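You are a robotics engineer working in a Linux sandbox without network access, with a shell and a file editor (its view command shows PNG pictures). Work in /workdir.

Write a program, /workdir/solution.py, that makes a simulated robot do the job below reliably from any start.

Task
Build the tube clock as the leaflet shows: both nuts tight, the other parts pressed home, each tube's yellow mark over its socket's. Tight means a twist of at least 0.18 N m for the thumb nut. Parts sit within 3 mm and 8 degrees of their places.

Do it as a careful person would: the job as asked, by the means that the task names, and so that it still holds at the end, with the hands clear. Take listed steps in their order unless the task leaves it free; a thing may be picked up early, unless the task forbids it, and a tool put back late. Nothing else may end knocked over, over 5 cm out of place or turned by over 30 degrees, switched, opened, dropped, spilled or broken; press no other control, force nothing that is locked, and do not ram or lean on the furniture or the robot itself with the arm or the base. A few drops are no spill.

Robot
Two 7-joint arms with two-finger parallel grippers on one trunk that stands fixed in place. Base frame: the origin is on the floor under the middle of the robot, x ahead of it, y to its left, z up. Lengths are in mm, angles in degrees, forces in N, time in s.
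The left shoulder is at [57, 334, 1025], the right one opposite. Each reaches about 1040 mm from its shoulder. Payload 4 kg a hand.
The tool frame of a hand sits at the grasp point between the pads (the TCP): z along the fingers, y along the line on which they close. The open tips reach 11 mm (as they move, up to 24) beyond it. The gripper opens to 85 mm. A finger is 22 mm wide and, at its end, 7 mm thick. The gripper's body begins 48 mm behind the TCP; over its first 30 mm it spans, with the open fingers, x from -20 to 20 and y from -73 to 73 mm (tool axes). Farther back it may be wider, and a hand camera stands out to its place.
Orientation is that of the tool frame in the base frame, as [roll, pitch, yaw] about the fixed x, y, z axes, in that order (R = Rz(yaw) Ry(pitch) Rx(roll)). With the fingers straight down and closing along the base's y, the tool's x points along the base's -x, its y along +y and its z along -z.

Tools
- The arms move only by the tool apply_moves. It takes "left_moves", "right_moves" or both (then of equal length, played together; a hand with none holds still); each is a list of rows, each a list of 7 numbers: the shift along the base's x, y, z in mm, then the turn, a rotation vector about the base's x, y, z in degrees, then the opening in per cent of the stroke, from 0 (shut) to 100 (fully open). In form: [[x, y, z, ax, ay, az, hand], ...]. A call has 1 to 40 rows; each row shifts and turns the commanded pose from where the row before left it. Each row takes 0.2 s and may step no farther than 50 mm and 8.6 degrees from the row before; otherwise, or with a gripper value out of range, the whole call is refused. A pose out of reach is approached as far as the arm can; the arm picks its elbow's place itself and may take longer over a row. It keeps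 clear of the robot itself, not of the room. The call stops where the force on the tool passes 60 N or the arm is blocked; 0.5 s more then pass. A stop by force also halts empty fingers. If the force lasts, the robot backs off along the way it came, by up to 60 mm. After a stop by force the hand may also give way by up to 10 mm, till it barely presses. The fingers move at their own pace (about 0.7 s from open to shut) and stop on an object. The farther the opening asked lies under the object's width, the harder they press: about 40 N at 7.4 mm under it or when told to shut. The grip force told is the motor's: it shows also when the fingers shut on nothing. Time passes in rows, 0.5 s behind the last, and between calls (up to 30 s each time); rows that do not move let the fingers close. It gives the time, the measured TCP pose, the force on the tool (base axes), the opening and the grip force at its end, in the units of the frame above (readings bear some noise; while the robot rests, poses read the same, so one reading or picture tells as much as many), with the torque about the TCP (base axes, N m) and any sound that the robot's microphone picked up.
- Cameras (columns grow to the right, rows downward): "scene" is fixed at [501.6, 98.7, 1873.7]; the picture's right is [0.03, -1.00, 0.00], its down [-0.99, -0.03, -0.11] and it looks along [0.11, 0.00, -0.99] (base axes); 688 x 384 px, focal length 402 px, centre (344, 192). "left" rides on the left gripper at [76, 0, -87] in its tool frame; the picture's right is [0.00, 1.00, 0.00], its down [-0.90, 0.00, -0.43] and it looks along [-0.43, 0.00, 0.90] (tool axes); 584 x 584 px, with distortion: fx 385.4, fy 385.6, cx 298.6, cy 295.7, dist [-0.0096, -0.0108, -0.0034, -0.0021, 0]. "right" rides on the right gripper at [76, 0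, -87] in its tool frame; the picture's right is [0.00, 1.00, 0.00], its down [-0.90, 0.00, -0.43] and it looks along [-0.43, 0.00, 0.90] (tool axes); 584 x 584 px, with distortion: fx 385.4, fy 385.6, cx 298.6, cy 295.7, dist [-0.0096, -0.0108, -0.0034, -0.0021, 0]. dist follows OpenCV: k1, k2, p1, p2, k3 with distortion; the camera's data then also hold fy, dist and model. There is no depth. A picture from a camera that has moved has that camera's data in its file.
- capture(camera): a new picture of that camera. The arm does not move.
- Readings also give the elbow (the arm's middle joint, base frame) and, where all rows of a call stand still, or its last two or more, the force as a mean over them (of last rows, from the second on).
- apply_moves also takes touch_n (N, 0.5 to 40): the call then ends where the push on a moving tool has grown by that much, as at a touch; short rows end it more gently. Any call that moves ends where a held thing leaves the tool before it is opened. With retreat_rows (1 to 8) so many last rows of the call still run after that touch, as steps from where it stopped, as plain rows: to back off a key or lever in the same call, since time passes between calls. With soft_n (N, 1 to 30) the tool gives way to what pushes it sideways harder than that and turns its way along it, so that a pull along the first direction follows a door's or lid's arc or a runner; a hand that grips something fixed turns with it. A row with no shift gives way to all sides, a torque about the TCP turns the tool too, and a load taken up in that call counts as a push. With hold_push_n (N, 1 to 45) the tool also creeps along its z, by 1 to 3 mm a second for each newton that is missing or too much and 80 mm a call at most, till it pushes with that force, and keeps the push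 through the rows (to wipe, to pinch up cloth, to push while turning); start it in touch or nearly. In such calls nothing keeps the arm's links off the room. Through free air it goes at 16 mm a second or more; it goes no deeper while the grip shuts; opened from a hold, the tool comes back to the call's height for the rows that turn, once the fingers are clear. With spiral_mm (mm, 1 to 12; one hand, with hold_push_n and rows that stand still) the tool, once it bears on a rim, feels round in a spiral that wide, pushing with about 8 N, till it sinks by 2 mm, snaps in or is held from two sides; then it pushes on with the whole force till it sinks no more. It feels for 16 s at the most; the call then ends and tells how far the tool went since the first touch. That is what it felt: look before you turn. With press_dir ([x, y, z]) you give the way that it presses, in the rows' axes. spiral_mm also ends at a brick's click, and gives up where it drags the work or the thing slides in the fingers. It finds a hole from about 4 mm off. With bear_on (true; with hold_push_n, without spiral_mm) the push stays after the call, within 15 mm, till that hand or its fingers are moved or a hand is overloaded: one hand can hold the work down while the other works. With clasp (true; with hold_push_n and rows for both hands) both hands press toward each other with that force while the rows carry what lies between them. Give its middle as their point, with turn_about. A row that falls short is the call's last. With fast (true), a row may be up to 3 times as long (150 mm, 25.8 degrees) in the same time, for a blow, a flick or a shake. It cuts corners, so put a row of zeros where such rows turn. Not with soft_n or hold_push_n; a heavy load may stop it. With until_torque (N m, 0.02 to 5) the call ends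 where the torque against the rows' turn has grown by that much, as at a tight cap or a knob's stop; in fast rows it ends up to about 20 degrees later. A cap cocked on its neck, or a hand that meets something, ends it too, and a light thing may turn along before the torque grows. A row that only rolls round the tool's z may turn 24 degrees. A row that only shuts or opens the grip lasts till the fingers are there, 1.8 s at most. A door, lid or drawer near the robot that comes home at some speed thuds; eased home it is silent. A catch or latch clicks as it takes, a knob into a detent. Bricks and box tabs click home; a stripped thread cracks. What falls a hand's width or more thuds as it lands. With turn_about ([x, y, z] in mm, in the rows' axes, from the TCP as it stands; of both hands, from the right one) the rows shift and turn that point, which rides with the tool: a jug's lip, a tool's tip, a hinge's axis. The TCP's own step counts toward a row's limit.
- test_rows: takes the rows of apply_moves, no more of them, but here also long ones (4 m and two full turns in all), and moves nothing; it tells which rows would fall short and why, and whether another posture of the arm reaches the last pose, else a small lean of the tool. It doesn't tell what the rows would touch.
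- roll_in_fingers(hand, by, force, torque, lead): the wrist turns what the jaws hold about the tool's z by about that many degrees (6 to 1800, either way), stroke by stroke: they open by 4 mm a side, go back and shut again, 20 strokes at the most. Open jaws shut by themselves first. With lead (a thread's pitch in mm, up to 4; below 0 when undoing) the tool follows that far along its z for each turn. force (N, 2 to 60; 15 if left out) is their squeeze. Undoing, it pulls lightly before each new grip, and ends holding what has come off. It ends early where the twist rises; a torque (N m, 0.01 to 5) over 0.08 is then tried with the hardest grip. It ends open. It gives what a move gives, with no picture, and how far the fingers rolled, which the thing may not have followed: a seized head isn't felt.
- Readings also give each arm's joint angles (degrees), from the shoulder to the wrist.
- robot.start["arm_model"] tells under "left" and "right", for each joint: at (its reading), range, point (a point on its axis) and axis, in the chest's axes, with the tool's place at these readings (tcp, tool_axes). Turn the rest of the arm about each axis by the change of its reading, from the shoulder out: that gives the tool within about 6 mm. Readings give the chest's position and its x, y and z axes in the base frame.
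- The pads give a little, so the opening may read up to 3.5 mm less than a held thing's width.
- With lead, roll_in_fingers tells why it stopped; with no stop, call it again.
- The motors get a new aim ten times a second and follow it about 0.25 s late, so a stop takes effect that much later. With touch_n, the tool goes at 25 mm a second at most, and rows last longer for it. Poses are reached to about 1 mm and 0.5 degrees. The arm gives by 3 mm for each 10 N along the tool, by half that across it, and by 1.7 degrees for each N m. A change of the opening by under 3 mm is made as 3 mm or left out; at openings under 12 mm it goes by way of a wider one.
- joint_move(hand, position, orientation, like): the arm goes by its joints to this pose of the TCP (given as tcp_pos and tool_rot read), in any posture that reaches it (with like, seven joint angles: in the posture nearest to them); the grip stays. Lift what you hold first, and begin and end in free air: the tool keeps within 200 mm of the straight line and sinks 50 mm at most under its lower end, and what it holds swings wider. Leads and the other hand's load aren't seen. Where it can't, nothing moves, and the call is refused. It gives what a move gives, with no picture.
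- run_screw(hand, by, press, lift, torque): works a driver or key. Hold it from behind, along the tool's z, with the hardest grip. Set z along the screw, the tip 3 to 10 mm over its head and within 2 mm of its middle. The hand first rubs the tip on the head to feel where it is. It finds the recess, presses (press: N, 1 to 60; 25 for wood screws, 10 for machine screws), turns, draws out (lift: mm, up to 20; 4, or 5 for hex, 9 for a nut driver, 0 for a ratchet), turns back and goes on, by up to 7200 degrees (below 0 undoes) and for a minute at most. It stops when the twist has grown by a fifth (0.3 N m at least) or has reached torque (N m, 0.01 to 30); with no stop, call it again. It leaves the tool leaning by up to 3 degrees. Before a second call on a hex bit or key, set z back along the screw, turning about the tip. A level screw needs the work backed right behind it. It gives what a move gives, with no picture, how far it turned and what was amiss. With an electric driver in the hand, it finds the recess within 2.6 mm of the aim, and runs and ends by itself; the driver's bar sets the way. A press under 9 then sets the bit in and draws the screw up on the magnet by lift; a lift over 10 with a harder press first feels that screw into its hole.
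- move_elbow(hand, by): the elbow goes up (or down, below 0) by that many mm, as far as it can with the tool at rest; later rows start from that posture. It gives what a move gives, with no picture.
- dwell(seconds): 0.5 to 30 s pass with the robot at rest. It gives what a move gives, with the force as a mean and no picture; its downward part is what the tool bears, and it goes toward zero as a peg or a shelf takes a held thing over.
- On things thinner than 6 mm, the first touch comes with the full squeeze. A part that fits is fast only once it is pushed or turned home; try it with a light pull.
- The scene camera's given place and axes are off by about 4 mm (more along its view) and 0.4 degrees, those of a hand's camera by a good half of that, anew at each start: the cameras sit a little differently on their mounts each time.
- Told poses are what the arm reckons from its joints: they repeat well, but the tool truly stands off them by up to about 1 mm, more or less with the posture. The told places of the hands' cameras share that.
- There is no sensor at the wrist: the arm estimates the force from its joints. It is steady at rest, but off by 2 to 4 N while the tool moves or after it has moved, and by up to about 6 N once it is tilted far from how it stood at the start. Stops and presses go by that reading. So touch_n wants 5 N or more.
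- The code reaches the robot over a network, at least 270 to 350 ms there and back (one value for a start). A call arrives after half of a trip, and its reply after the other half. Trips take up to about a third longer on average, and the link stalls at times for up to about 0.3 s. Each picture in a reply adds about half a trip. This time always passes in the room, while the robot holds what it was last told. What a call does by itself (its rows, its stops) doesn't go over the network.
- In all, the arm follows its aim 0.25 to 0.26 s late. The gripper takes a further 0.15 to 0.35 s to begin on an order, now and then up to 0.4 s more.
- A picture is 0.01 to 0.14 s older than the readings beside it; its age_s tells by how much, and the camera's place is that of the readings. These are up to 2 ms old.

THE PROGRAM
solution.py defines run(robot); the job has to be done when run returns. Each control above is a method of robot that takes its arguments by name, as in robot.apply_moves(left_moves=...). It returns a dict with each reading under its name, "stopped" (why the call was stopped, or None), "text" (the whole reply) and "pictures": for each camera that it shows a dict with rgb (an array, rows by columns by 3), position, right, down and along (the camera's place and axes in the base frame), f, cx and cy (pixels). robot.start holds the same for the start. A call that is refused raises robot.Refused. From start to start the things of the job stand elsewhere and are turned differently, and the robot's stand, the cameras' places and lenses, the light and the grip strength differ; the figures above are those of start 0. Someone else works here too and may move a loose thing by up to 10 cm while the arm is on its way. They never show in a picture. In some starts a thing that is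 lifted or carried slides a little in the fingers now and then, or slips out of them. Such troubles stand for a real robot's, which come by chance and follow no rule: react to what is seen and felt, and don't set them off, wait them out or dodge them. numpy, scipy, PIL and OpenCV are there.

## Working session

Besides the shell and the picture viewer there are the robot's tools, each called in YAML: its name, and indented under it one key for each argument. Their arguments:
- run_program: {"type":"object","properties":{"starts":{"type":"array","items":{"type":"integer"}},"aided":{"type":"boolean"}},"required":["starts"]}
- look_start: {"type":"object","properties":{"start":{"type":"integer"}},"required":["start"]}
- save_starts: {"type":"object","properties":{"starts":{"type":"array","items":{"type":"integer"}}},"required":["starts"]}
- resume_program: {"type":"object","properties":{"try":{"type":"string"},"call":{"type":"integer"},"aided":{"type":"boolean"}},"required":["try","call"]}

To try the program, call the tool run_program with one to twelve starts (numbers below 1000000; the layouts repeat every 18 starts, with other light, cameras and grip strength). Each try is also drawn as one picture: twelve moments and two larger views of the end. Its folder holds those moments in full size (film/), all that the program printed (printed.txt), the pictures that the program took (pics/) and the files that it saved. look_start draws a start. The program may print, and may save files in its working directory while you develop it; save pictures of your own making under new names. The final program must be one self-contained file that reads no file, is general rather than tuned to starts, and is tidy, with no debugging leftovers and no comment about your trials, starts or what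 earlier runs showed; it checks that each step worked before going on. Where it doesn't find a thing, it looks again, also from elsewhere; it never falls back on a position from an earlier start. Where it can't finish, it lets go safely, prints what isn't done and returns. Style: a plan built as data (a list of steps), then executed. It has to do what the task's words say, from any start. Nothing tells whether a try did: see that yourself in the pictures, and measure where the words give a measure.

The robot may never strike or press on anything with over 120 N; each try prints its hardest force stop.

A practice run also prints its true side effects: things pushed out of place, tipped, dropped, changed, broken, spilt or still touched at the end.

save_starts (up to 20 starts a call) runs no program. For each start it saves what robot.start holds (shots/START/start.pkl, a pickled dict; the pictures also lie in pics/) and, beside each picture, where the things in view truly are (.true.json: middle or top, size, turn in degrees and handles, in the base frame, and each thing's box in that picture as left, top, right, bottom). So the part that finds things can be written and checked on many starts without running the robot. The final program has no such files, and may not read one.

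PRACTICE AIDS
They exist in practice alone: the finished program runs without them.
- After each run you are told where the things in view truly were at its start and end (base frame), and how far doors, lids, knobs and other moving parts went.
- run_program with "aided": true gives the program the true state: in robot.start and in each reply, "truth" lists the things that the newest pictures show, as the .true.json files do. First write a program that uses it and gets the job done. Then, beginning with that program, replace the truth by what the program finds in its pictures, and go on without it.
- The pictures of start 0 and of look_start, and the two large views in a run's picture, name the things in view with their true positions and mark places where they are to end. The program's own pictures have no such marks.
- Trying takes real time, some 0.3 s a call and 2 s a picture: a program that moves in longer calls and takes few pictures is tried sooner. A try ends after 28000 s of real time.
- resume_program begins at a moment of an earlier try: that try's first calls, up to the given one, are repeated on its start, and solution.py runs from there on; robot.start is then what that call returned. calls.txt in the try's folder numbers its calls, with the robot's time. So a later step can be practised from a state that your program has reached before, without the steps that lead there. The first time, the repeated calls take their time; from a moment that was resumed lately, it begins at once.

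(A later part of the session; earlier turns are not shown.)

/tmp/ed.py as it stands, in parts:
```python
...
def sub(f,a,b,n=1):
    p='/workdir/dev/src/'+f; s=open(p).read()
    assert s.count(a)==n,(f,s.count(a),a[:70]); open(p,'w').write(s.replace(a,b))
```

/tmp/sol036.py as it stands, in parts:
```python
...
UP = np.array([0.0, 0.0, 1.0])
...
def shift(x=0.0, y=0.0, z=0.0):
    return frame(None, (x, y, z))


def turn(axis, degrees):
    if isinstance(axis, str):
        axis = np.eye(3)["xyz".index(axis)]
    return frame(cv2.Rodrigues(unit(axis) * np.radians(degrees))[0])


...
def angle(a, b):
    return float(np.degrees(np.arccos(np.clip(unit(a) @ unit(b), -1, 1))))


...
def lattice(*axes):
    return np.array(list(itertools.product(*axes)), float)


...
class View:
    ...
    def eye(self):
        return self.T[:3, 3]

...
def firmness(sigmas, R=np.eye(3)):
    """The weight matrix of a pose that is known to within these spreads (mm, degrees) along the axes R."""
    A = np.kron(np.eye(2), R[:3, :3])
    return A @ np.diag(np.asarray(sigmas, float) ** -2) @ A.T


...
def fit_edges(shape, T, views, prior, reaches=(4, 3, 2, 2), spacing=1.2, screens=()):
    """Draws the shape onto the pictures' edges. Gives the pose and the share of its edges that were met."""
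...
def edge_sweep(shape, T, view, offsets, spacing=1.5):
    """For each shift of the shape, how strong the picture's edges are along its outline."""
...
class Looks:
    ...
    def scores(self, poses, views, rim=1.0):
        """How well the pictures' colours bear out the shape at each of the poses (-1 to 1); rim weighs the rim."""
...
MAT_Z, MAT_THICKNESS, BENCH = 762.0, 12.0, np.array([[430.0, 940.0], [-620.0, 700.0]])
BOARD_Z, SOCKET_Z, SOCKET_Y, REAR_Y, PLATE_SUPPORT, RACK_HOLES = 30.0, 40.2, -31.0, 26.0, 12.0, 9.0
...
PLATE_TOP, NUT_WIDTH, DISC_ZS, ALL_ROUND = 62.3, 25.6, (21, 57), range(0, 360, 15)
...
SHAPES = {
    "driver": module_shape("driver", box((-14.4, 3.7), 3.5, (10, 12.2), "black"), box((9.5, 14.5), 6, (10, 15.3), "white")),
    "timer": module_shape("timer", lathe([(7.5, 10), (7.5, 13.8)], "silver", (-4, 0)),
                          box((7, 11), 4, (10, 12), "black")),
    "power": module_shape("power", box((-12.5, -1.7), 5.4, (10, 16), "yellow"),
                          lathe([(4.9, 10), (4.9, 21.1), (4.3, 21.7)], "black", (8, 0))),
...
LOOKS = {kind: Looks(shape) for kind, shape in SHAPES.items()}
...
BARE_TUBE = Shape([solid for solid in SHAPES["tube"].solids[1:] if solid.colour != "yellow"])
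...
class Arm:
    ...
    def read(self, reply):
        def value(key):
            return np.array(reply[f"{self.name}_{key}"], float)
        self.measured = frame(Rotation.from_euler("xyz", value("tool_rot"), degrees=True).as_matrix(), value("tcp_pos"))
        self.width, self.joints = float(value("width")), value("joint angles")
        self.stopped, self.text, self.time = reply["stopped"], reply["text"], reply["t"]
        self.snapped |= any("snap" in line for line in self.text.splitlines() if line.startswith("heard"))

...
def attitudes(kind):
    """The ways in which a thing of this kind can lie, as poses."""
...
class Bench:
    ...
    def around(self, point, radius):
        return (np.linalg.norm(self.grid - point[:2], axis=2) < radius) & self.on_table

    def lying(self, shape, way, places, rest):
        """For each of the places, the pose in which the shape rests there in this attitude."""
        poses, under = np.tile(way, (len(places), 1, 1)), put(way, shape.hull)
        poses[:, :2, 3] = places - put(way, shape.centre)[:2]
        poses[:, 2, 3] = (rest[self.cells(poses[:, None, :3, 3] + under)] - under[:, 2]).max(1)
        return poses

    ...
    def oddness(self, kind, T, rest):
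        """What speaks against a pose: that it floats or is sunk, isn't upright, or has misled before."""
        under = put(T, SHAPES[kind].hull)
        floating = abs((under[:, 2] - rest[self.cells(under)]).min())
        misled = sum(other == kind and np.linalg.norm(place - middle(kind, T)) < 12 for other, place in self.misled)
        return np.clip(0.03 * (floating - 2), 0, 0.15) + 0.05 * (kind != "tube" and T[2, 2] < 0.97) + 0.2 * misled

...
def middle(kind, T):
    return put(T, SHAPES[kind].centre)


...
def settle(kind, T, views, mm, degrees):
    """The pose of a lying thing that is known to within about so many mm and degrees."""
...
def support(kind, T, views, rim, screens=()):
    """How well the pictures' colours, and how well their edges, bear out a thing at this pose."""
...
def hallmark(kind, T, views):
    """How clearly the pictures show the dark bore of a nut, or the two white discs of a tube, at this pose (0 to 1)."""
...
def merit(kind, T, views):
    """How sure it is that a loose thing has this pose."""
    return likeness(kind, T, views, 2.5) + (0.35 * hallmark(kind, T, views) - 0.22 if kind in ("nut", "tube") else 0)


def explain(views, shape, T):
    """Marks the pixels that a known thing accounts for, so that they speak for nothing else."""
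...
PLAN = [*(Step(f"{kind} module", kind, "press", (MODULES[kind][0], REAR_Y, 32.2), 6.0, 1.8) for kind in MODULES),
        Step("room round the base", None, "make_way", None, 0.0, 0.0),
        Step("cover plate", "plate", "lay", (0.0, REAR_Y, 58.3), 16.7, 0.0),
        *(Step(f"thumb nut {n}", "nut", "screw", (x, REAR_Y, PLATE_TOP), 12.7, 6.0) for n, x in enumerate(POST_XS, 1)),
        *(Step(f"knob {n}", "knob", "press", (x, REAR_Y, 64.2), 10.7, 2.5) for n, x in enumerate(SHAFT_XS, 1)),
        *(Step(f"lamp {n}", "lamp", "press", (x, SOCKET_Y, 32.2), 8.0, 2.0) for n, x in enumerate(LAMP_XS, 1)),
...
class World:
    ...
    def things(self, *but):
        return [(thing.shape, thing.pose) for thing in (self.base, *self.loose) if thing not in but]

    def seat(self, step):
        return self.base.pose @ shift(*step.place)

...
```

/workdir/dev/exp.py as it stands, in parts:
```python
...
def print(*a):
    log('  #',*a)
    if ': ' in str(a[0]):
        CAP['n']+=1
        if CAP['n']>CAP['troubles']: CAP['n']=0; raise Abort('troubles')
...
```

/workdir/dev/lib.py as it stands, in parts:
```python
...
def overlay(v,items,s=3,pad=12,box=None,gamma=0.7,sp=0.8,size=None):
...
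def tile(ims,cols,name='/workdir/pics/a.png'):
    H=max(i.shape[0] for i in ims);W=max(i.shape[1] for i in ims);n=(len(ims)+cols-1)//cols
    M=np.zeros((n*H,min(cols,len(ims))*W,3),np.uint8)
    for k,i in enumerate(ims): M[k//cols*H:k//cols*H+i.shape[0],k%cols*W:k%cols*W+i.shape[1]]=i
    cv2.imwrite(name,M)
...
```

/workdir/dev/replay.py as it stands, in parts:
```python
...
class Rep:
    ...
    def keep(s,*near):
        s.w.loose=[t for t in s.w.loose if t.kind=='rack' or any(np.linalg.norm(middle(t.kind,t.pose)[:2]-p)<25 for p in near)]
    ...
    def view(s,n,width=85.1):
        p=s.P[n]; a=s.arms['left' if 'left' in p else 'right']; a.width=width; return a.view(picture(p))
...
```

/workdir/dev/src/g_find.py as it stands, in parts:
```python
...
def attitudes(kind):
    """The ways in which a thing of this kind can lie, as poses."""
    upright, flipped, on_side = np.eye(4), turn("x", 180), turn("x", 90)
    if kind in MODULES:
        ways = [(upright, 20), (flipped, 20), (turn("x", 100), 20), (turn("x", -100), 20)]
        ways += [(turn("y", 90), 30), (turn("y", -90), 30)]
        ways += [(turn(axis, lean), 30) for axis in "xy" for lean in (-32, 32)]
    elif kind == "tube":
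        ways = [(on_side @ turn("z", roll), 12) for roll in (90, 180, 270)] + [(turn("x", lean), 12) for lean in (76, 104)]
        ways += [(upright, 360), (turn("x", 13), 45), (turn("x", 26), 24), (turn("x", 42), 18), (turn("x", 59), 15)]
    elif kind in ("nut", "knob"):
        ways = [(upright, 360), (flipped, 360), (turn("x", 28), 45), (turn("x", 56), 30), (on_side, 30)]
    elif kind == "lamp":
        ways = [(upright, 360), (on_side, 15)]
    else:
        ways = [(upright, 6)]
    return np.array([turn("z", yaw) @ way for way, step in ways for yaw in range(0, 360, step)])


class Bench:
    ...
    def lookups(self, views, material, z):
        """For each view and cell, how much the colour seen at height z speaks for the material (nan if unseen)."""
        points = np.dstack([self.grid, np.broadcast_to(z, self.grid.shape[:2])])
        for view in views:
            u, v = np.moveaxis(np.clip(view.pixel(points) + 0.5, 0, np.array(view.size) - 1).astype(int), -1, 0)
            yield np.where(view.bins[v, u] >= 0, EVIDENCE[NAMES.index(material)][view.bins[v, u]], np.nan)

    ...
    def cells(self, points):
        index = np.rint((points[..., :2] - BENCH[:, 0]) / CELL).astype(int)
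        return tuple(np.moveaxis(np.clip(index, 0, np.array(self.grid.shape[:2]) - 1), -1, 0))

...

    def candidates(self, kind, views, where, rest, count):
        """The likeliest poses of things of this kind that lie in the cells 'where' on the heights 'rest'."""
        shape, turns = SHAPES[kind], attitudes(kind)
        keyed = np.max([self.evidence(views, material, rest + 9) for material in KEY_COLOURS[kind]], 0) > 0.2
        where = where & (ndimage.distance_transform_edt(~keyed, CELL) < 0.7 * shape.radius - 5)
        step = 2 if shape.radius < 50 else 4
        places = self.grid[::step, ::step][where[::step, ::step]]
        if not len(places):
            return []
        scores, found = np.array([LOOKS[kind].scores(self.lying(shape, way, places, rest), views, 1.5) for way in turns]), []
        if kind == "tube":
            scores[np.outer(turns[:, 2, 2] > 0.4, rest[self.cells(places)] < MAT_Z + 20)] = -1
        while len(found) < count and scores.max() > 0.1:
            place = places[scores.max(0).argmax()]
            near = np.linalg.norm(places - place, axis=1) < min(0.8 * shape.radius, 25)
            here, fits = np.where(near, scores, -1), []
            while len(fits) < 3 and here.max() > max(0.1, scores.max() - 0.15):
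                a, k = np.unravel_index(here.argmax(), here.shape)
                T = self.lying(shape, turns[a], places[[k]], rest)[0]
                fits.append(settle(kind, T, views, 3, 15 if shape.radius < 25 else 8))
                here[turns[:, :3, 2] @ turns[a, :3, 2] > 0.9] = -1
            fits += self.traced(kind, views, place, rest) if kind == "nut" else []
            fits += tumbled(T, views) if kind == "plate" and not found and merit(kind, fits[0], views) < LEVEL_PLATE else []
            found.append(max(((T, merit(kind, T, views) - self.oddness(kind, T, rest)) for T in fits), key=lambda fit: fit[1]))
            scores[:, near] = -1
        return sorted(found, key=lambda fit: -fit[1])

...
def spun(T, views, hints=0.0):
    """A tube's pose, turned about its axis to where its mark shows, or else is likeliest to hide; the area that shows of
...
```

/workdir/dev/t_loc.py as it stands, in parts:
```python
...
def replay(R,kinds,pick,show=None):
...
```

View /workdir/pics/a.png

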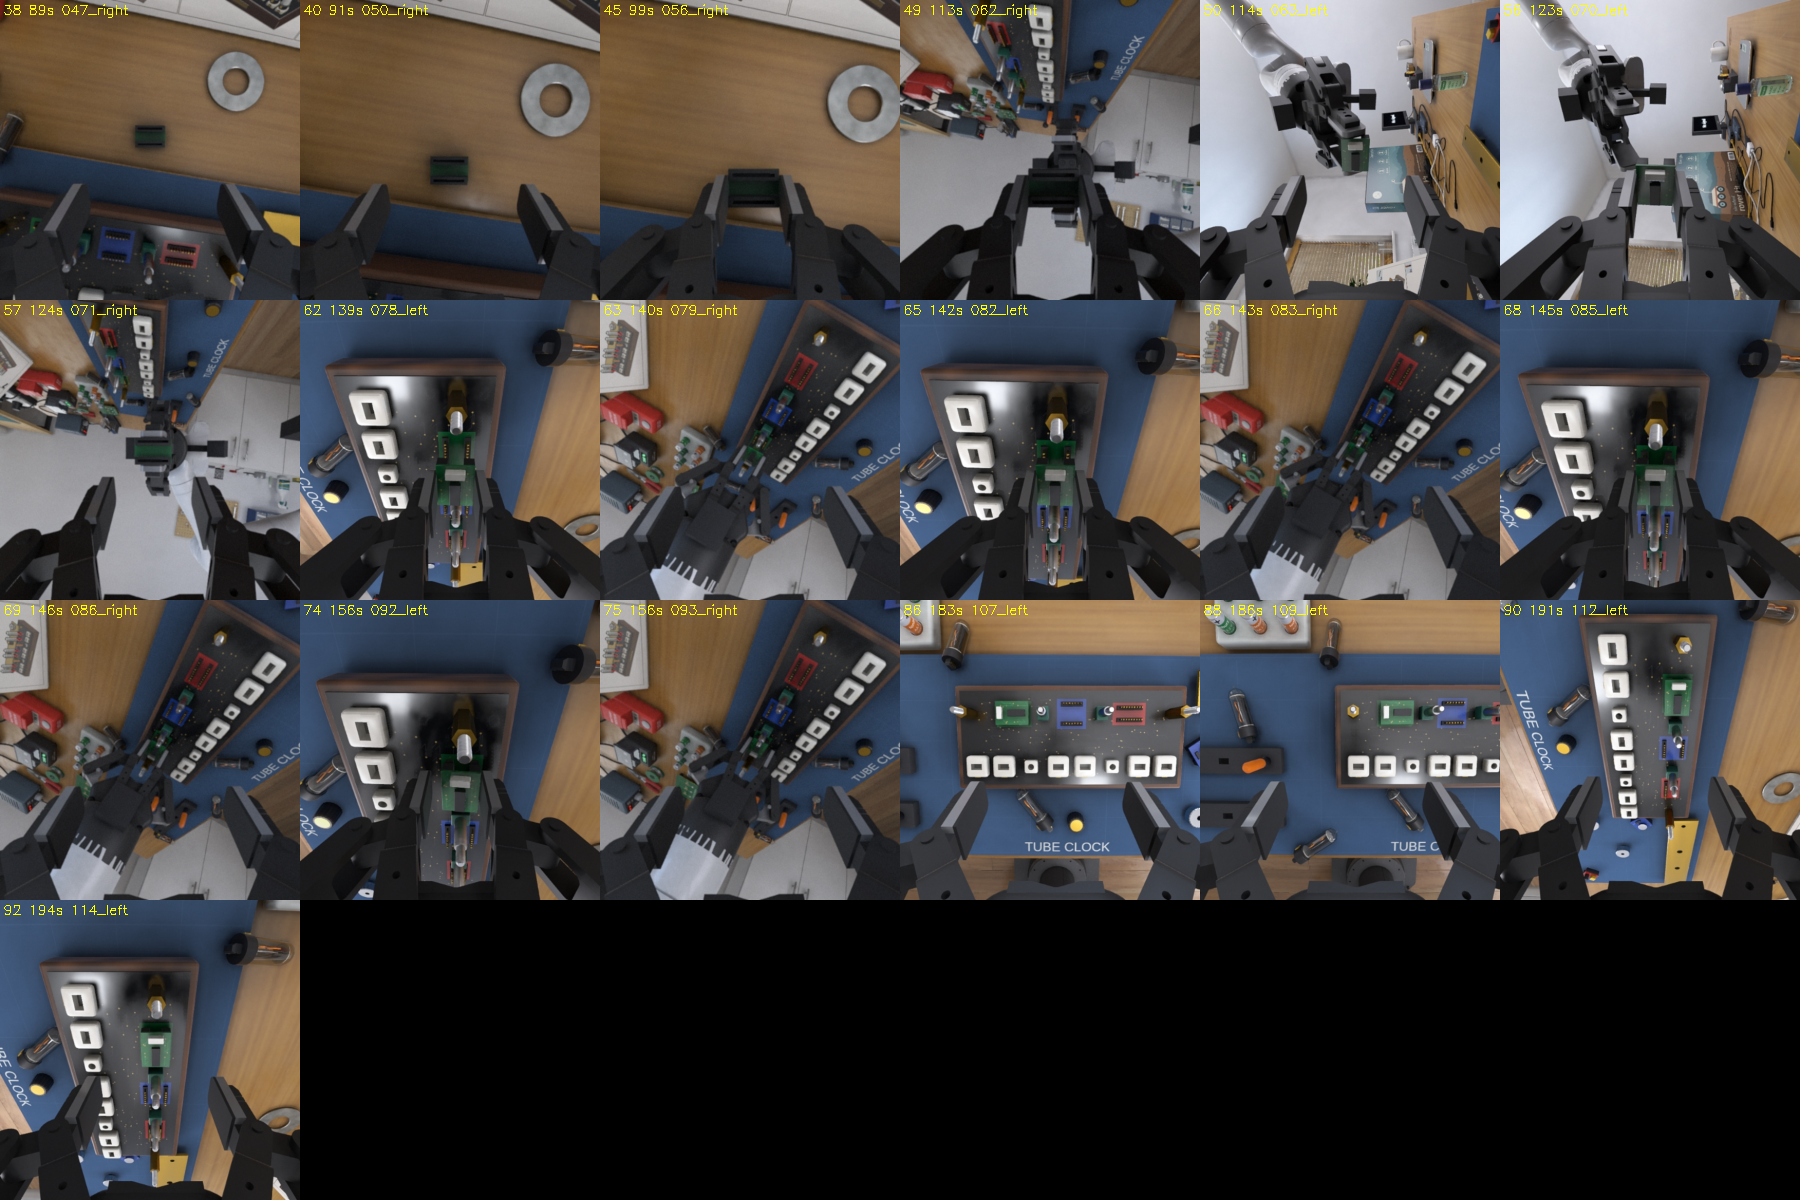

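```bash
cd /workdir; python3 dev/caps.py 036_start96 0 0 2 584 >/dev/null 2>&1; cat > /tmp/v96.py <<'E'
exec(open('/workdir/dev/replay.py').read())
r=Rep('036_start96',12); w=r.w
print(sorted(n for n in r.P if 400<n<440))
ims=[]
for n in (419,420,430,432):
    if n not in r.P: continue
    v=r.view(n); T=w.seat(PLAN[12])
    ims.append(overlay(v,[(SHAPES['lamp'],T)],size=640,pad=90))
tile(ims,2)
E
python3 /tmp/v96.py; cat /tmp/r96.out; cat dev/src/d_look.py
```

```text
[401, 402, 407, 408, 410, 411, 413, 414, 419, 420, 430, 432, 435, 437, 439]
driver module,timer module,power module,cover plate,thumb nut 1,thumb nut 2,knob 1,knob 2,lamp 1,lamp 2,tube 1,[430, 432] tube [487.9 109.2 781. ] tilt 116 axis 13 mark [-0.44 -0.06 -0.9 ] s 0.07 10s
4.4 right tilt 4 w 20.2 gape 16 flaw 0.0 tool [467.9 104.4 808.5] in part [-0.  -5.2 16.5]
# ---------------------------------------------------------------- colours

MAT, WOOD = (62, 83, 115), (157, 117, 77)
# For each material: how often it shows a gloss, and its colours with their darkest and lightest shade.
MATERIALS = {
    "mat": (0.1, [(MAT, 0.6, 1.3), (MAT, 0.8, 1.2), (MAT, 0.25, 0.9)]),
    "wood": (0.2, [(WOOD, 0.6, 1.3), (WOOD, 0.8, 1.2), (WOOD, 0.2, 0.9), ((135, 106, 80), 0.5, 1.4)]),
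    "black": (0.25, [((55, 55, 59), 0.1, 1.6)]),
    "hole": (0.1, [((70, 68, 66), 0.1, 3.0), ((75, 82, 95), 0.2, 2.0)]),
    "white": (0.1, [((233, 227, 224), 0.25, 1.6)]),
    "silver": (0.1, [((190, 190, 194), 0.3, 2.5), ((190, 190, 194), 0.08, 1.2), ((170, 155, 145), 0.3, 1.5)]),
    "mica": (0.1, [((150, 147, 145), 0.3, 1.8), ((90, 92, 98), 0.5, 1.6)]),
    "brass": (0.2, [((206, 161, 70), 0.3, 2.5)]),
    "yellow": (0.15, [((213, 166, 52), 0.2, 1.7)]),
    "orange": (0.15, [((205, 103, 33), 0.3, 1.6)]),
    "red": (0.5, [((150, 50, 48), 0.3, 1.6)]),
    "green": (0.5, [((40, 105, 68), 0.12, 1.5)]),
    "navy": (0.5, [((56, 78, 168), 0.12, 1.5)]),
    "brown": (0.2, [((101, 76, 64), 0.2, 1.6)]),
    "smoke": (0.15, [((55, 55, 59), 0.4, 1.8), ((66, 70, 80), 0.4, 1.6), ((90, 76, 62), 0.4, 1.6),
                     ((120, 85, 62), 0.4, 2.5)]),
}
NAMES, EXPLAINED = [*MATERIALS, "ground", "mirror"], 0
BINS, LOWEST, BIN_SIZES = (30, 64, 64), np.array([2.25, -1.0, -1.3]), np.array([0.115, 0.04, 0.05])


def tones(rgb):
    """Brightness, redness and yellowness."""
    r, g, b = np.moveaxis(np.log(np.asarray(rgb, np.float32) + 10), -1, 0)
    return np.stack([g, r - g, g - b], -1)


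def colour_bins(rgb):
    cell = np.clip(((tones(rgb) - LOWEST) / BIN_SIZES).astype(np.int32), 0, np.array(BINS) - 1)
    return np.ravel_multi_index(tuple(np.moveaxis(cell, -1, 0)), BINS).astype(np.int32)


def evidence_table():
    """How much each colour speaks for each material (-1 to 1) and, in further rows, for lying beside it."""
    random, odds = np.random.default_rng(0), {}
    for name, (glossy, colours) in MATERIALS.items():
        picks = random.integers(len(colours), size=60000)
        rgb, dark, light = (np.array(column, float)[picks] for column in zip(*colours))
        shade = np.exp(random.uniform(np.log(dark), np.log(light)))[:, None]
        gloss = (random.random(len(rgb)) < glossy) * np.exp(random.normal(-3.5, 1.6, len(rgb)))
        seen = 255 * ((rgb / 255) ** 2.2 * shade + gloss[:, None]) ** (1 / 2.2) + random.normal(0, 2, rgb.shape)
        if name not in ("mat", "wood"):
            blur = np.maximum(random.uniform(-0.7, 0.45, len(rgb)), 0)[:, None]
            seen += blur * (0.85 * np.array([MAT, MAT, WOOD])[random.integers(3, size=len(rgb))] - seen)
        counts = np.bincount(colour_bins(np.clip(seen, 0, 255)), minlength=np.prod(BINS)).reshape(BINS)
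        odds[name] = ndimage.gaussian_filter(counts / len(rgb), 1.0).ravel() + 2e-6
    ground, things = (odds["mat"] + odds["wood"]) / 2, np.mean([odds[name] for name in NAMES[2:-2]], 0)
    ratios = [odds[name] / (things if name in ("mat", "wood") else 0.6 * ground + 0.4 * things) for name in MATERIALS]
    table = np.tanh(np.log([*ratios, ground / things]) / 2)
    table = np.vstack([table, np.maximum(table[NAMES.index("silver")], np.minimum(table[-1], -0.1))])
    table = np.vstack([table, np.maximum(table[NAMES.index("ground")], -0.6 * table)]).astype(np.float32)
    table[:, EXPLAINED] = np.repeat([0, 0.3], len(NAMES))
    table[NAMES.index("ground"), EXPLAINED] = 0.3
    return table


EVIDENCE = evidence_table()


def colour_gain(rgb, gain, slacks=((0.6, 0.09, 0.11), (0.35, 0.08, 0.1))):
    """The gains, not far from those given, that lend the mat and the table among these pixels their known colours."""
    for slack in slacks:
        seen, steps = tones(rgb * gain), []
        for known in (MAT, WOOD):
            near = (np.abs(seen - tones(known)) < slack).all(1)
            steps += [(near.sum(), np.log(known / np.median(rgb[near] * gain, 0)))] if near.sum() > 60 else []
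        if steps:
            gain = gain * np.exp(sum(n ** 0.5 * step for n, step in steps) / sum(n ** 0.5 for n, _ in steps))
    return gain


# ---------------------------------------------------------------- matching shapes by their colours

class Looks:
    """What a shape looks like from all sides: points with the material seen there, and a rim of ground."""

    INSIDE, RIM = 72, 32

    def __init__(self, shape):
        self.shape = shape
        self.points = np.ones((11 ** 3, 4, self.INSIDE + self.RIM), np.float32)
        self.materials = np.full((11 ** 3, self.INSIDE + self.RIM), -1, np.int32)

    def draw(self, key):
        shape, random = self.shape, np.random.default_rng(key)
        axes = axes_zy(np.array(np.unravel_index(key, (11, 11, 11))) - 5, (0.37, 0.53, 0.76))
        cell, flat = 0.6 + shape.radius / 90, shape.corners @ axes
        u, v = np.meshgrid(*(np.arange(flat[:, k].min() - 4 - cell, flat[:, k].max() + 4 + cell, cell) for k in (0, 1)))
        origins = np.c_[u.ravel(), v.ravel(), np.full(u.size, 500.0)] @ axes.T
        order, material = np.full(u.size, np.inf), np.full(u.size, -1)
        for solid in shape.solids:
            near = np.flatnonzero(np.hypot(*((origins - solid.centre) @ axes[:, :2]).T) < solid.radius)
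            depth = solid.entry(origins[near], -axes[None, :, 2]) + {"smoke": 1e3, "clear": 2e3}.get(solid.colour, 0)
            first = depth < order[near]
            order[near[first]] = depth[first]
            material[near[first]] = -1 if solid.colour == "clear" else NAMES.index(solid.colour)
        away = ndimage.distance_transform_edt(np.isinf(order).reshape(u.shape), cell)
        nearest = ndimage.distance_transform_edt((material < 0).reshape(u.shape), return_indices=True)[1]
        nearest = np.ravel_multi_index(nearest, u.shape).ravel()
        inside = np.flatnonzero(material >= 0)
        inside = inside[np.lexsort((random.random(len(inside)), material[inside]))]
        share = np.cumsum(np.bincount(material[inside])[material[inside]] ** -0.5)
        inside = inside[np.searchsorted(share, (np.arange(self.INSIDE) + 0.5) / self.INSIDE * share[-1])]
        rim = random.choice(np.flatnonzero(np.abs(away - 1.5 - cell) < 0.9 + cell / 2), self.RIM)
        chosen = np.r_[inside, rim]
        self.points[key, :3] = (origins[chosen] - order[nearest[chosen], None] % 1e3 * axes[:, 2]).T
        self.materials[key] = np.r_[material[inside], material[nearest[rim]] + len(NAMES)]

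    def scores(self, poses, views, rim=1.0):
        """How well the pictures' colours bear out the shape at each of the poses (-1 to 1); rim weighs the rim."""
        total, count = np.zeros(len(poses)), np.zeros(len(poses))
        weights = np.r_[np.ones(self.INSIDE), np.full(self.RIM, rim)].astype(np.float32)
        middles = poses[:, :3, :3] @ self.shape.centre + poses[:, :3, 3]
        for view in views:
            margin = -self.shape.radius * view.K[0, 0] / np.linalg.norm(middles - view.eye, axis=1)
            uv = view.pixel(middles)
            shown = np.flatnonzero(((uv > margin[:, None]) & (uv < view.size - margin[:, None])).all(1))
            for some in (shown[k:k + 600] for k in range(0, len(shown), 600)):
                sight = unit(np.einsum("nji,nj->ni", poses[some, :3, :3], view.eye - middles[some]))
                keys = (np.rint(sight * 5).astype(int) + 5) @ (121, 11, 1)
                for key in np.unique(keys[self.materials[keys, 0] < 0]):
                    self.draw(key)
                lens = (view.K @ inv(view.T)[:3] @ poses[some]).astype(np.float32)
                q = lens @ self.points[keys]
                u, v = (np.clip(q[:, k] / np.maximum(q[:, 2], 1) + 0.5, 0, view.size[k] - 1).astype(np.int32) for k in (0, 1))
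                bins = view.bins.take(v * view.size[0] + u)
                total[some] += (EVIDENCE.take(self.materials[keys] * EVIDENCE.shape[1] + bins) * (bins >= 0)) @ weights
                count[some] += (bins >= 0) @ weights
        return total / np.maximum(count + 25, weights.sum())

    def climb(self, T, views, spread, rounds=8, size=300, rim=1.0, axes=np.eye(3)):
        """The best pose near T. The spread (mm and degrees, along the axes) is where the search begins."""
        random, best = np.random.default_rng(1), np.zeros(6)
        mean, width = np.zeros(6), np.array(spread, float)
        middle = put(T, self.shape.centre)
        for _ in range(rounds):
            steps = np.vstack([best, mean, mean + width * random.normal(size=(size, 6))])
            poses = np.tile(np.eye(4), (len(steps), 1, 1))
            poses[:, :3, :3] = Rotation.from_rotvec(steps[:, 3:] @ axes[:3, :3].T, degrees=True).as_matrix() @ T[:3, :3]
            poses[:, :3, 3] = middle + steps[:, :3] @ axes[:3, :3].T - poses[:, :3, :3] @ self.shape.centre
            scores = self.scores(poses, views, rim)
            order = np.argsort(0.003 * ((steps / spread) ** 2).sum(1) - scores)
            best, top = steps[order[0]], steps[order[:size // 12]]
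            mean, width = top.mean(0), 0.75 * top.std(0) + 0.25 * width
        return poses[order[0]], float(scores[order[0]])
```

View /workdir/pics/a.png

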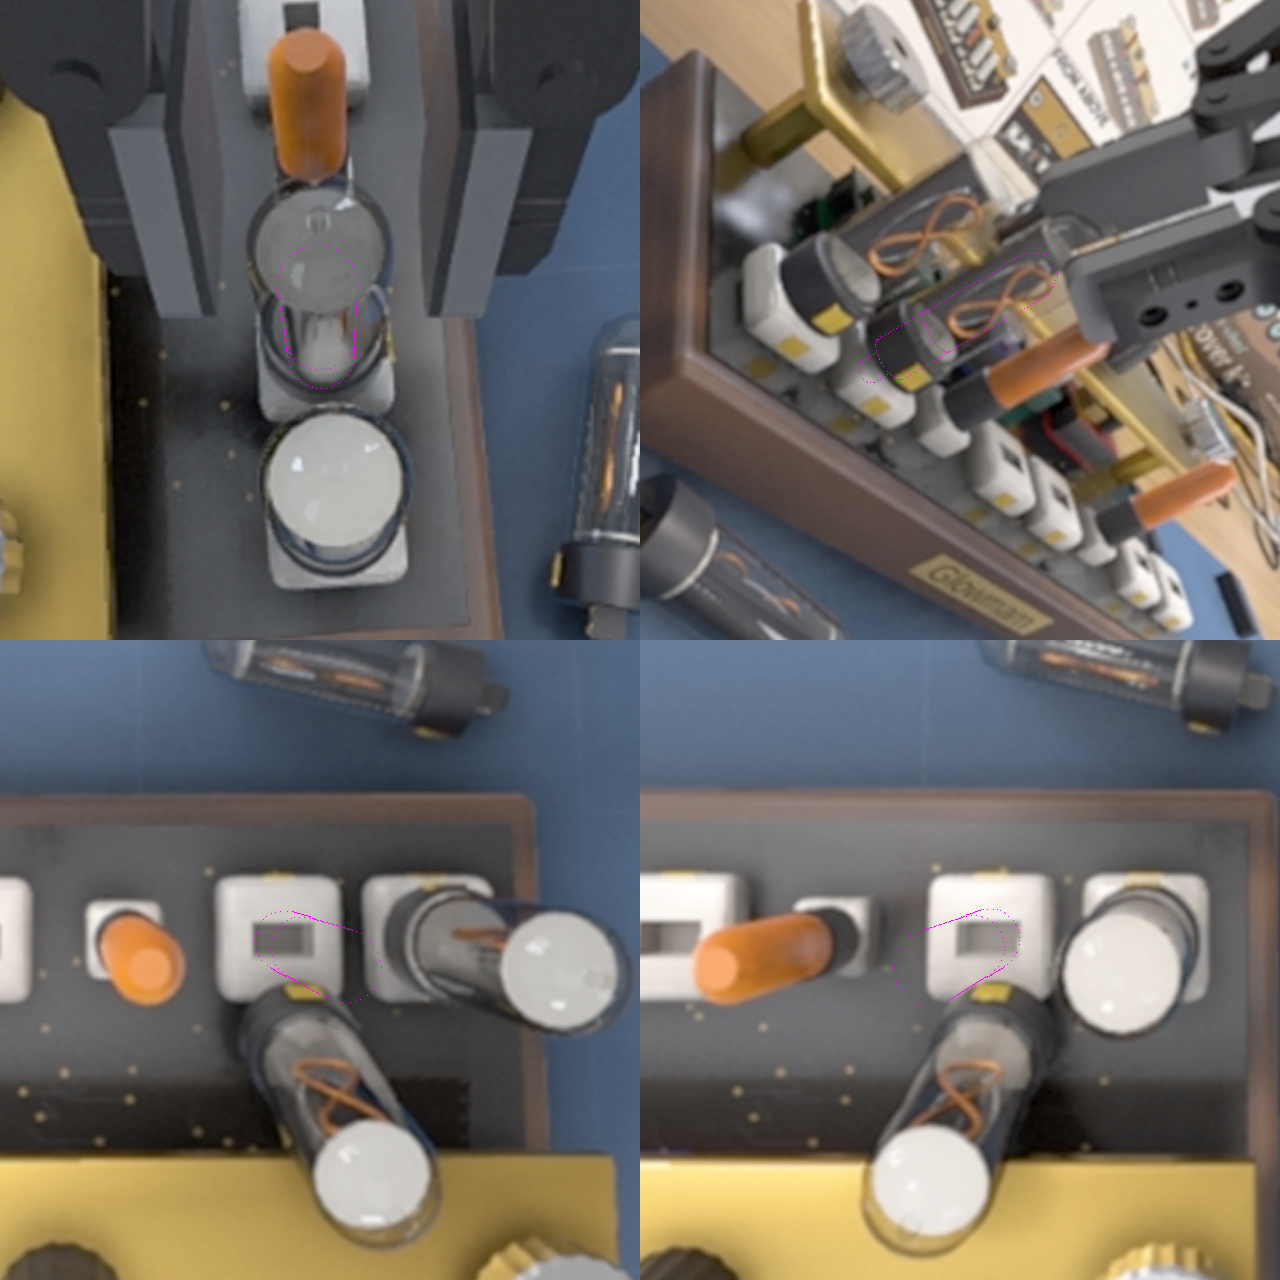

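```bash
cd /workdir; cat > /tmp/v96.py <<'E'
exec(open('/workdir/dev/replay.py').read())
r=Rep('036_start96',12); w=r.w; r.keep((594,375),(512,384),(575,145),(731,275))
plain=[r.view(n) for n in (430,432)]; views=[copy.copy(v) for v in plain]
for v in views: v.bins=v.bins.copy()
for shape,T in w.things(): explain(views,shape,T)
S=w.seat(PLAN[12]); print(S.round(2))
T=S@shift(y=17,z=-1)@turn('x',-20)
for name,vs in (('plain',plain),('expl',views)):
    P=settle('tube',T,vs,3,8); print(name,middle('tube',P),angle(P[:3,2],UP),support('tube',P,vs,2.5),support('tube',P,vs,1.5),hallmark('tube',P,vs),merit('tube',P,vs),w.bench.oddness('tube',P,w.rest('tube')))
    print(' other',support('tube',P,plain,2.5),support('tube',P,views,2.5),support('tube',P,plain,0.3),support('tube',P,views,0.3))
    if name=='plain': Q=P
rest=w.rest('tube'); turns=attitudes('tube'); places=w.bench.grid[::2,::2][w.bench.around(middle('tube',S),60)[::2,::2]]
for name,vs in (('plain',plain),('expl',views)):
  for rim in (1.5,0.3):
    sc=np.array([LOOKS['tube'].scores(w.bench.lying(SHAPES['tube'],way,places,rest),vs,rim) for way in turns])
    for k in np.argsort(-sc.ravel())[:3]:
        a,b=np.unravel_index(k,sc.shape); print(name,rim,sc[a,b].round(2),places[b],angle(turns[a,:3,2],UP),turns[a,:3,2])
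tile([overlay(v,[(SHAPES['tube'],Q)],size=500,pad=40) for v in plain],2)
E
timeout 100 python3 -u /tmp/v96.py; cat /tmp/r96.out
```

```text
[[ -0.     1.    -0.   632.31]
 [ -1.    -0.    -0.   123.7 ]
 [ -0.     0.     1.   793.48]
 [  0.     0.     0.     1.  ]]
plain [655.52 125.5  827.19] 14.257312135742172 [0.21 0.59] [0.25 0.59] 0.8525242 0.5869353197084735 0.0
 other [0.21 0.59] [0.18 0.59] [0.33 0.59] [0.1  0.59]
expl [655.72 125.4  826.45] 14.1755244903567 [0.19 0.59] [0.17 0.59] 0.8459426 0.5628087414615423 0.0
 other [0.23 0.59] [0.19 0.59] [0.34 0.59] [0.12 0.59]
plain 1.5 0.64 [578. 144.] 103.99999999986743 [-0.2  -0.95 -0.24]
plain 1.5 0.55 [578. 144.] 103.99999999986743 [-0.39 -0.89 -0.24]
plain 1.5 0.54 [578. 140.] 103.99999999986743 [-0.2  -0.95 -0.24]
plain 0.3 0.54 [578. 144.] 103.99999999986743 [-0.2  -0.95 -0.24]
plain 0.3 0.53 [650.  84.] 103.99999999986743 [ 0.   -0.97 -0.24]
plain 0.3 0.51 [650.  80.] 103.99999999986743 [ 0.   -0.97 -0.24]
expl 1.5 0.3 [578. 140.] 59.00000000000984 [-0.22 -0.83  0.52]
expl 1.5 0.3 [578. 144.] 103.99999999986743 [-0.2  -0.95 -0.24]
expl 1.5 0.29 [578. 140.] 75.99999999995258 [-0.39 -0.89  0.24]
expl 0.3 0.12 [622. 156.] 42.00000000008527 [0.64 0.21 0.74]
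expl 0.3 0.11 [622. 164.] 89.99999999990999 [0.87 0.5  0.  ]
expl 0.3 0.1 [622. 124.] 89.99999999990999 [ 0.59 -0.81  0.  ]
driver module,timer module,power module,cover plate,thumb nut 1,thumb nut 2,knob 1,knob 2,lamp 1,lamp 2,tube 1,[430, 432] tube [487.9 109.2 781. ] tilt 116 axis 13 mark [-0.44 -0.06 -0.9 ] s 0.07 10s
4.4 right tilt 4 w 20.2 gape 16 flaw 0.0 tool [467.9 104.4 808.5] in part [-0.  -5.2 16.5]
```

View /workdir/pics/a.png

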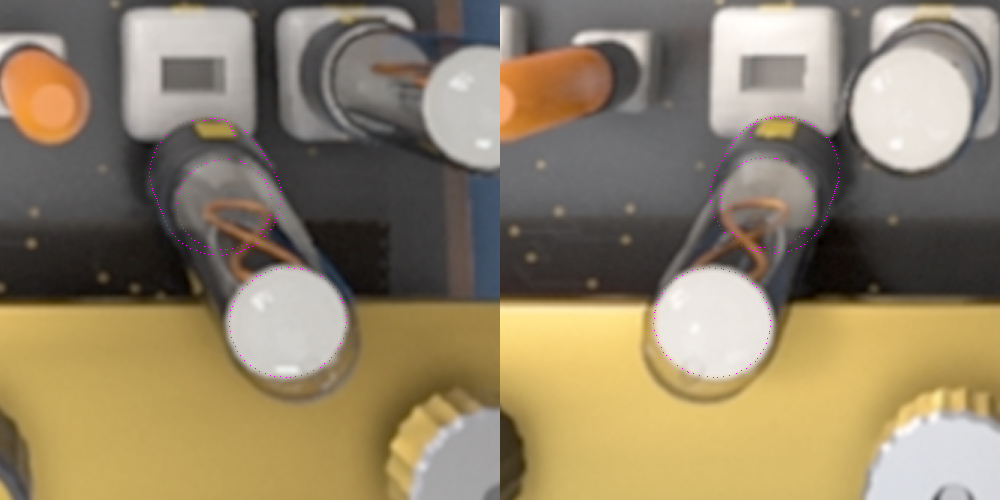

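```bash
cd /workdir; pkill -f r96.py; cat dev/src/d_fit.py; cat dev/src/b_shapes.py | sed -n 1,94p
```

```text
# ---------------------------------------------------------------- fitting shapes to pictures

def firmness(sigmas, R=np.eye(3)):
    """The weight matrix of a pose that is known to within these spreads (mm, degrees) along the axes R."""
    A = np.kron(np.eye(2), R[:3, :3])
    return A @ np.diag(np.asarray(sigmas, float) ** -2) @ A.T


def edge_terms(shape, T, view, reach, spacing, screens=()):
    """How the shape's edges at pose T miss those in the picture: slopes, misses (pixels) and weights."""
    points, along = shape.outline(put(inv(T), view.eye), spacing)
    points, along = put(T, points), along @ T[:3, :3].T
    seen = ~hidden(points, view.eye, [*screens, *view.screens])
    points, found, normal, weight = edge_matches(view, points[seen], along[seen], reach)
    uv = view.pixel(points)
    slope = np.stack([((view.pixel(points + 0.01 * e) - uv) * normal).sum(1) * 100 for e in np.eye(3)], 1)
    return np.c_[slope, np.radians(np.cross(points - T[:3, 3], slope))], ((found - uv) * normal).sum(1), weight


def fit_edges(shape, T, views, prior, reaches=(4, 3, 2, 2), spacing=1.2, screens=()):
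    """Draws the shape onto the pictures' edges. Gives the pose and the share of its edges that were met."""
    anchor, met = T, 0.0
    for reach in reaches if views else ():
        J, miss, weight = map(np.concatenate, zip(*(edge_terms(shape, T, v, reach, spacing, screens) for v in views)))
        if len(miss) < 12:
            return T, 0.0
        step = np.zeros(6)
        for width in (0.6, 0.4, 0.3):
            w = weight / (1 + ((miss - J @ step) / (width * reach)) ** 2) ** 2
            step = np.linalg.solve(J.T @ (J * w[:, None]) + prior, J.T @ (w * miss) - prior @ gap(anchor, T))
        T = nudged(T, step)
        met = float(np.mean((np.abs(miss - J @ step) < 0.8) * weight))
    return T, met


def edge_sweep(shape, T, view, offsets, spacing=1.5):
    """For each shift of the shape, how strong the picture's edges are along its outline."""
    points, along = shape.outline(put(inv(T), view.eye), spacing)
    points, along = put(T, points), along @ T[:3, :3].T
    seen = view.shows(view.pixel(points))
    if not seen.any():
        return np.zeros(len(offsets))
    points, along = points[seen], along[seen]
    normal = unit(view.pixel(points + 0.5 * along) - view.pixel(points))[:, ::-1] * [1, -1]
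    strengths = []
    for first in range(0, len(offsets), 500):
        uv = view.pixel(points + offsets[first:first + 500, None])
        slope = np.linalg.norm(sample(view.smooth, uv + normal) - sample(view.smooth, uv - normal), axis=2)
        strengths.append(np.sqrt(np.minimum(slope, 60)).mean(1))
    return np.concatenate(strengths)


# ---------------------------------------------------------------- the hand

MOUNT = frame(np.array([[0, 1, 0], [-0.9031, 0, -0.4294], [-0.4294, 0, 0.9031]]).T, (75.7, 0, -87))
STROKE = 85.0


def tip_depth(width):
    """How far the finger tips reach beyond the TCP at this opening."""
    return np.sqrt(57.15 ** 2 - (width / 2 - 6) ** 2) - 33.1


def pads(width):
    """The two finger pads as the hand's camera sees them, in the tool frame."""
    tip, arc = tip_depth(width), np.radians(np.linspace(0, 90, 5))
    rim = [(11, tip - 37.5)] + list(zip(6.3 + 4.7 * np.cos(arc), tip - 4.7 + 4.7 * np.sin(arc)))
    solids = []
    for side in (-1, 1):
        def span(a, b):
            return sorted((side * (width / 2 + a), side * (width / 2 + b)))
        solids += [Solid([(s * x, y, z) for x, z in rim for s in (-1, 1) for y in span(*layer)], "black")
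                   for layer in ((0, 1.5), (1.5, 6.55))]
        solids += [box(13.5, span(1.5, 30), (tip - 70, tip - 39), "black", False),
                   box(6.5, span(6.7, 13), (tip - 45, tip - 8), "black", False)]
    return Shape(solids)


def hand_shape(width):
    """The gripper's fingers and palm at this opening, in the tool frame."""
    tip, solids = tip_depth(width), [box(20, 38, (-80, -48), "black", False)]
    for side in (-1, 1):
        def slab(half, *corners):
            return Solid([(x, side * y, z) for x in (-half, half) for y, z in corners], "black", False)
        y = width / 2
        solids += [slab(11.3, (y, tip), (y + 7, tip), (y, tip - 38), (y + 7, tip - 38)),
                   slab(7, (y + 7, tip - 2), (y + 13.5, tip - 8), (y + 7, tip - 42), (y + 15, tip - 42)),
                   slab(14, (y + 1, tip - 38), (y + 15, tip - 38), (y + 1, tip - 56), (y + 31, tip - 52), (y + 31, tip - 62)),
                   slab(20, (y + 1, tip - 46), (y + 12, tip - 46), (y + 14, tip - 54), (6, -84), (20, -88)),
                   slab(14, (y + 19, tip - 54), (y + 31, tip - 54), (y / 2 + 40, -98), (y / 2 + 52, -92))]
    return Shape(solids)


def find_mount(pictures, width):
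    """The camera's pose in the tool frame, from the open fingers, which stay put from picture to picture."""
    views, shape, T = [View(p, MOUNT) for p in pictures], pads(width), np.eye(4)
    mean = View(dict(pictures[0], rgb=np.mean([p["rgb"] for p in pictures], 0).astype(np.uint8)), MOUNT)
    offsets = lattice(np.arange(-10, 10.1, 0.5), np.arange(-10, 10.1, 0.5), np.arange(-10, 10.1, 1.25))
    offsets = offsets @ MOUNT[:3, :3].T
    T[:3, 3] = offsets[edge_sweep(shape, T, mean, offsets).argmax()]
    T, _ = fit_edges(shape, T, views, firmness([4, 4, 4, 0.1, 0.1, 0.1]), (3, 2, 2, 2), 1.0)
    return inv(T) @ MOUNT

# ---------------------------------------------------------------- shapes

SEE_THROUGH = ("clear", "smoke")


class Solid:
    """A convex piece of a part, with its colour; 'edges' tells whether its outline is crisp."""

    def __init__(self, points, colour, edges=True):
        points = np.asarray(points, float)
        hull = ConvexHull(points)
        self.colour, self.points = colour, points[hull.vertices]
        self.planes = hull.equations[np.unique(hull.equations.round(4) + 0.0, axis=0, return_index=True)[1]]
        facing = hull.equations[:, :3]
        self.centre = (self.points.min(0) + self.points.max(0)) / 2
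        self.radius = np.linalg.norm(self.points - self.centre, axis=1).max()
        self.edges = [np.r_[points[np.delete(corners, k)].ravel(), facing[i], facing[j]]
                      for i, corners in enumerate(hull.simplices) for k, j in enumerate(hull.neighbors[i])
                      if edges and i < j and facing[i] @ facing[j] < 0.9995]

    def moved(self, T, edges):
        return Solid(put(T, self.points), self.colour, edges and bool(self.edges))

    def entry(self, origins, directions):
        """For each ray, the multiple of its direction at which it enters the solid (inf if never)."""
        height = origins @ self.planes[:, :3].T + self.planes[:, 3]
        rate = directions @ self.planes[:, :3].T
        t = -height / np.where(np.abs(rate) < 1e-9, 1e-9, rate)
        enter = np.where(rate <= -1e-9, t, -np.inf).max(1)
        leave = np.where(rate > -1e-9, t, np.inf).min(1)
        return np.where((enter < leave) & (leave > 0), enter, np.inf)

    def distance(self, points):
        return (points @ self.planes[:, :3].T + self.planes[:, 3]).max(1)


def box(x, y, z, colour, edges=True):
    """Each of x, y and z is a (from, to) pair, or a half width about zero."""
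    spans = [(-s, s) if np.isscalar(s) else s for s in (x, y, z)]
    return Solid(list(itertools.product(*spans)), colour, edges)


def lathe(profile, colour, at=(0, 0), sides=24, edges=True, phase=0.0):
    """A round piece about an upright axis; profile is a list of (radius, z)."""
    a = np.radians(phase) + np.arange(sides) * 2 * np.pi / sides
    rings = [np.c_[at[0] + r * np.cos(a), at[1] + r * np.sin(a), np.full(sides, z)] for r, z in profile]
    return Solid(np.vstack(rings), colour, edges)


class Shape:
    """A rigid thing made of solids, in its own frame."""

    def __init__(self, solids):
        self.solids = solids
        self.opaque = [s for s in solids if s.colour not in SEE_THROUGH]
        self.corners = np.vstack([s.points for s in solids])
        self.hull = self.corners[np.unique((lattice(*[(-1, -0.4, 0.4, 1)] * 3) @ self.corners.T).argmax(1))]
        self.centre = (self.corners.min(0) + self.corners.max(0)) / 2
        self.radius = np.linalg.norm(self.corners - self.centre, axis=1).max()
        self.edges = np.array([e for s in solids for e in s.edges]).reshape(-1, 4, 3)

    def blocks(self, points, eye):
        """Which of the points this shape hides from the eye."""
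        rays = eye - points
        reach = np.linalg.norm(rays, axis=1)
        rays = rays / reach[:, None]
        origins, hidden = points + 0.15 * rays, np.zeros(len(points), bool)
        for solid in self.opaque:
            near = np.flatnonzero(~hidden & (np.linalg.norm(np.cross(solid.centre - origins, rays), axis=1)
                                             < solid.radius))
            if len(near):
                hidden[near] = solid.entry(origins[near], rays[near]) < reach[near]
        return hidden

    def outline(self, eye, spacing):
        """Points on the solids' outlines as far as they show from the eye, and the outlines' directions."""
        a, b, n0, n1 = self.edges.transpose(1, 0, 2)
        sight = unit(eye - (a + b) / 2)
        shown = (n0 * sight).sum(1) * (n1 * sight).sum(1) < 0
        a, b = a[shown], b[shown]
        ends = np.cumsum(np.linalg.norm(b - a, axis=1))
        marks = np.arange(spacing / 2, ends[-1], spacing)
        k = np.searchsorted(ends, marks)
        along = unit(b - a)[k]
        points = b[k] - along * (ends[k] - marks)[:, None]
        seen = ~self.blocks(points + 0.03 * unit(n0 + n1)[shown][k], eye)
        return points[seen], along[seen]


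def hidden(points, eye, screens):
    """Which of the points are hidden from the eye by any of these shapes at their poses."""
    blocked = [shape.blocks(put(inv(T), points), put(inv(T), eye)) for shape, T in screens]
    return np.any([np.zeros(len(points), bool), *blocked], 0)
```

```bash
cd /workdir; python3 - <<'E'
exec(open('/tmp/ed.py').read())
sub('g_find.py','''        ways += [(upright, 360), (turn("x", 13), 45), (turn("x", 26), 24), (turn("x", 42), 18), (turn("x", 59), 15)]
''','')
sub('g_find.py','''        if kind == "tube":
            scores[np.outer(turns[:, 2, 2] > 0.4, rest[self.cells(places)] < MAT_Z + 20)] = -1
''','')
sub('g_find.py','''    def candidates(self, kind''','''    def on_board(self, views, place, rest):
        """Poses near the place for a tube that leans or lies on the dark board, where only its edges give it away."""
        shape, trials, places = SHAPES["tube"], [], self.grid[self.around(place, 50) & (rest > MAT_Z + 20)]
        leans = (13, 45), (26, 24), (42, 18), (59, 15), (76, 12), (90, 12)
        ways = [np.eye(4)] + [turn("z", yaw) @ turn("x", lean) for lean, step in leans for yaw in range(0, 360, step)]
        for way in ways if len(places) else ():
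            poses = self.lying(shape, way, places, rest)
            poses = np.vstack([poses, shift(z=-5) @ poses])
            T = poses[len(places) // 2]
            strength = sum(edge_sweep(BARE_TUBE, T, view, poses[:, :3, 3] - T[:3, 3], 3.5) for view in views[-2:])
            trials.append((strength.max(), poses[strength.argmax()]))
        return [settle("tube", T, views, 2, 6) for _, T in sorted(trials, key=lambda trial: -trial[0])[:12]]

    def candidates(self, kind''')
E
cat > /tmp/v96.py <<'E'
exec(open('/workdir/dev/replay.py').read())
r=Rep('036_start96',12); w=r.w; r.keep((594,375),(512,384),(575,145),(731,275))
plain=[r.view(n) for n in (430,432)]; views=[copy.copy(v) for v in plain]
for v in views: v.bins=v.bins.copy()
for shape,T in w.things(): explain(views,shape,T)
S=w.seat(PLAN[12]); t0=time.time(); rest=w.rest('tube')
F=w.bench.on_board(views,S[:3,3],rest); print(time.time()-t0)
for P in F: print(middle('tube',P),round(angle(P[:3,2],UP)),support('tube',P,views,2.5),round(hallmark('tube',P,views),2),round(merit('tube',P,views),2),w.bench.oddness('tube',P,rest))
E
timeout 100 python3 -u /tmp/v96.py
```

```text
8.655790567398071
[631.96 152.14 829.46] 0 [0.2  0.72] 0.41 0.48 0.14961605502250905
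[632.94  90.63 809.86] 97 [0.15 0.38] 0.09 0.15 0.005778038277080668
[630.06 106.62 825.3 ] 40 [0.15 0.34] 0.12 0.14 0.0659163657093643
[604.63 128.97 813.52] 86 [0.21 0.29] 0.19 0.2 0.0
[653.85 127.88 824.44] 17 [0.18 0.24] 0.15 0.14 0.15
[626.99 131.24 829.17] 29 [0.16 0.25] 0.12 0.11 0.058771725644037355
[630.    79.53 827.57] 42 [0.15 0.33] 0.25 0.18 0.0
[626.27 132.44 830.82] 11 [0.15 0.23] 0.0 0.05 0.1000358906237784
[626.9  132.29 831.85] 18 [0.15 0.25] 0.02 0.07 0.04516699776523296
[604.9  151.29 807.52] 86 [0.23 0.34] 0.3 0.29 0.10346188216653103
[640.82 135.61 829.79] 49 [0.18 0.24] 0.01 0.08 0.03729504593217712
[630.11  88.09 811.44] 77 [0.15 0.33] 0.25 0.18 0.09514543184027047
```

```bash
cd /workdir; python3 - <<'E'
s=open('/workdir/dev/src/g_find.py').read()
a=s.index('    def on_board(self'); b=s.index('    def candidates(self')
s=s[:a]+'''    def propped(self, views, where, rest):
        """Poses of a tube that stands or leans on the dark board, where its white upper disc gives it away."""
        levels, found = MAT_Z + np.arange(56, 100, 2), []
        white = np.array([np.nan_to_num(list(self.lookups(views, "white", z))).min(0) for z in levels])
        white = ndimage.uniform_filter(white, (1, 7, 7)) * (where & (rest > MAT_Z + 20) & (levels[:, None, None] > rest + 6))
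        leans = (0, 360), (7, 45), (14, 24), (21, 15), (28, 12), (35, 10), (42, 9), (49, 8), (56, 7)
        ways = [turn("z", yaw) @ turn("x", lean) for lean, step in leans for yaw in range(0, 360, step)]
        shifts = lattice(*[np.arange(-2, 2.1)] * 2, np.arange(-4, 4.1, 2))
        while len(found) < 9 and white.max() > 0.25:
            level, i, j = np.unravel_index(white.argmax(), white.shape)
            disc, trials = np.r_[self.grid[i, j], levels[level]], []
            for T in (shift(*disc) @ way @ shift(z=-DISC_ZS[1]) for way in ways):
                if MAT_Z + BOARD_Z - 6 < T[2, 3] < MAT_Z + SOCKET_Z + 6:
                    strength = sum(edge_sweep(BARE_TUBE, T, view, shifts) for view in views)
                    trials.append((strength.max(), shift(*shifts[strength.argmax()]) @ T))
            for _, T in sorted(trials, key=lambda trial: -trial[0])[:3]:
                found.append(spun(fit_edges(BARE_TUBE, T, views, firmness([2, 2, 2, 4, 4, 4]), spacing=1.0)[0], views)[0])
            white[:, self.around(disc, 16)] = 0
        return found

'''+s[b:]
open('/workdir/dev/src/g_find.py','w').write(s)
E
sed -i 's/w.bench.on_board(views,S\[:3,3\],rest)/w.bench.propped(views,w.bench.around(S[:3,3],135),rest)/' /tmp/v96.py
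timeout 100 python3 -u /tmp/v96.py
```

```text
2.1859090328216553
[655.57 125.5  827.02] 14 [0.18 0.6 ] 0.85 0.56 0.0
[668.42 120.92 828.84] 21 [0.14 0.32] 0.25 0.17 0.15
[645.17 125.9  828.18] 42 [0.15 0.4 ] 0.5 0.31 0.0
```

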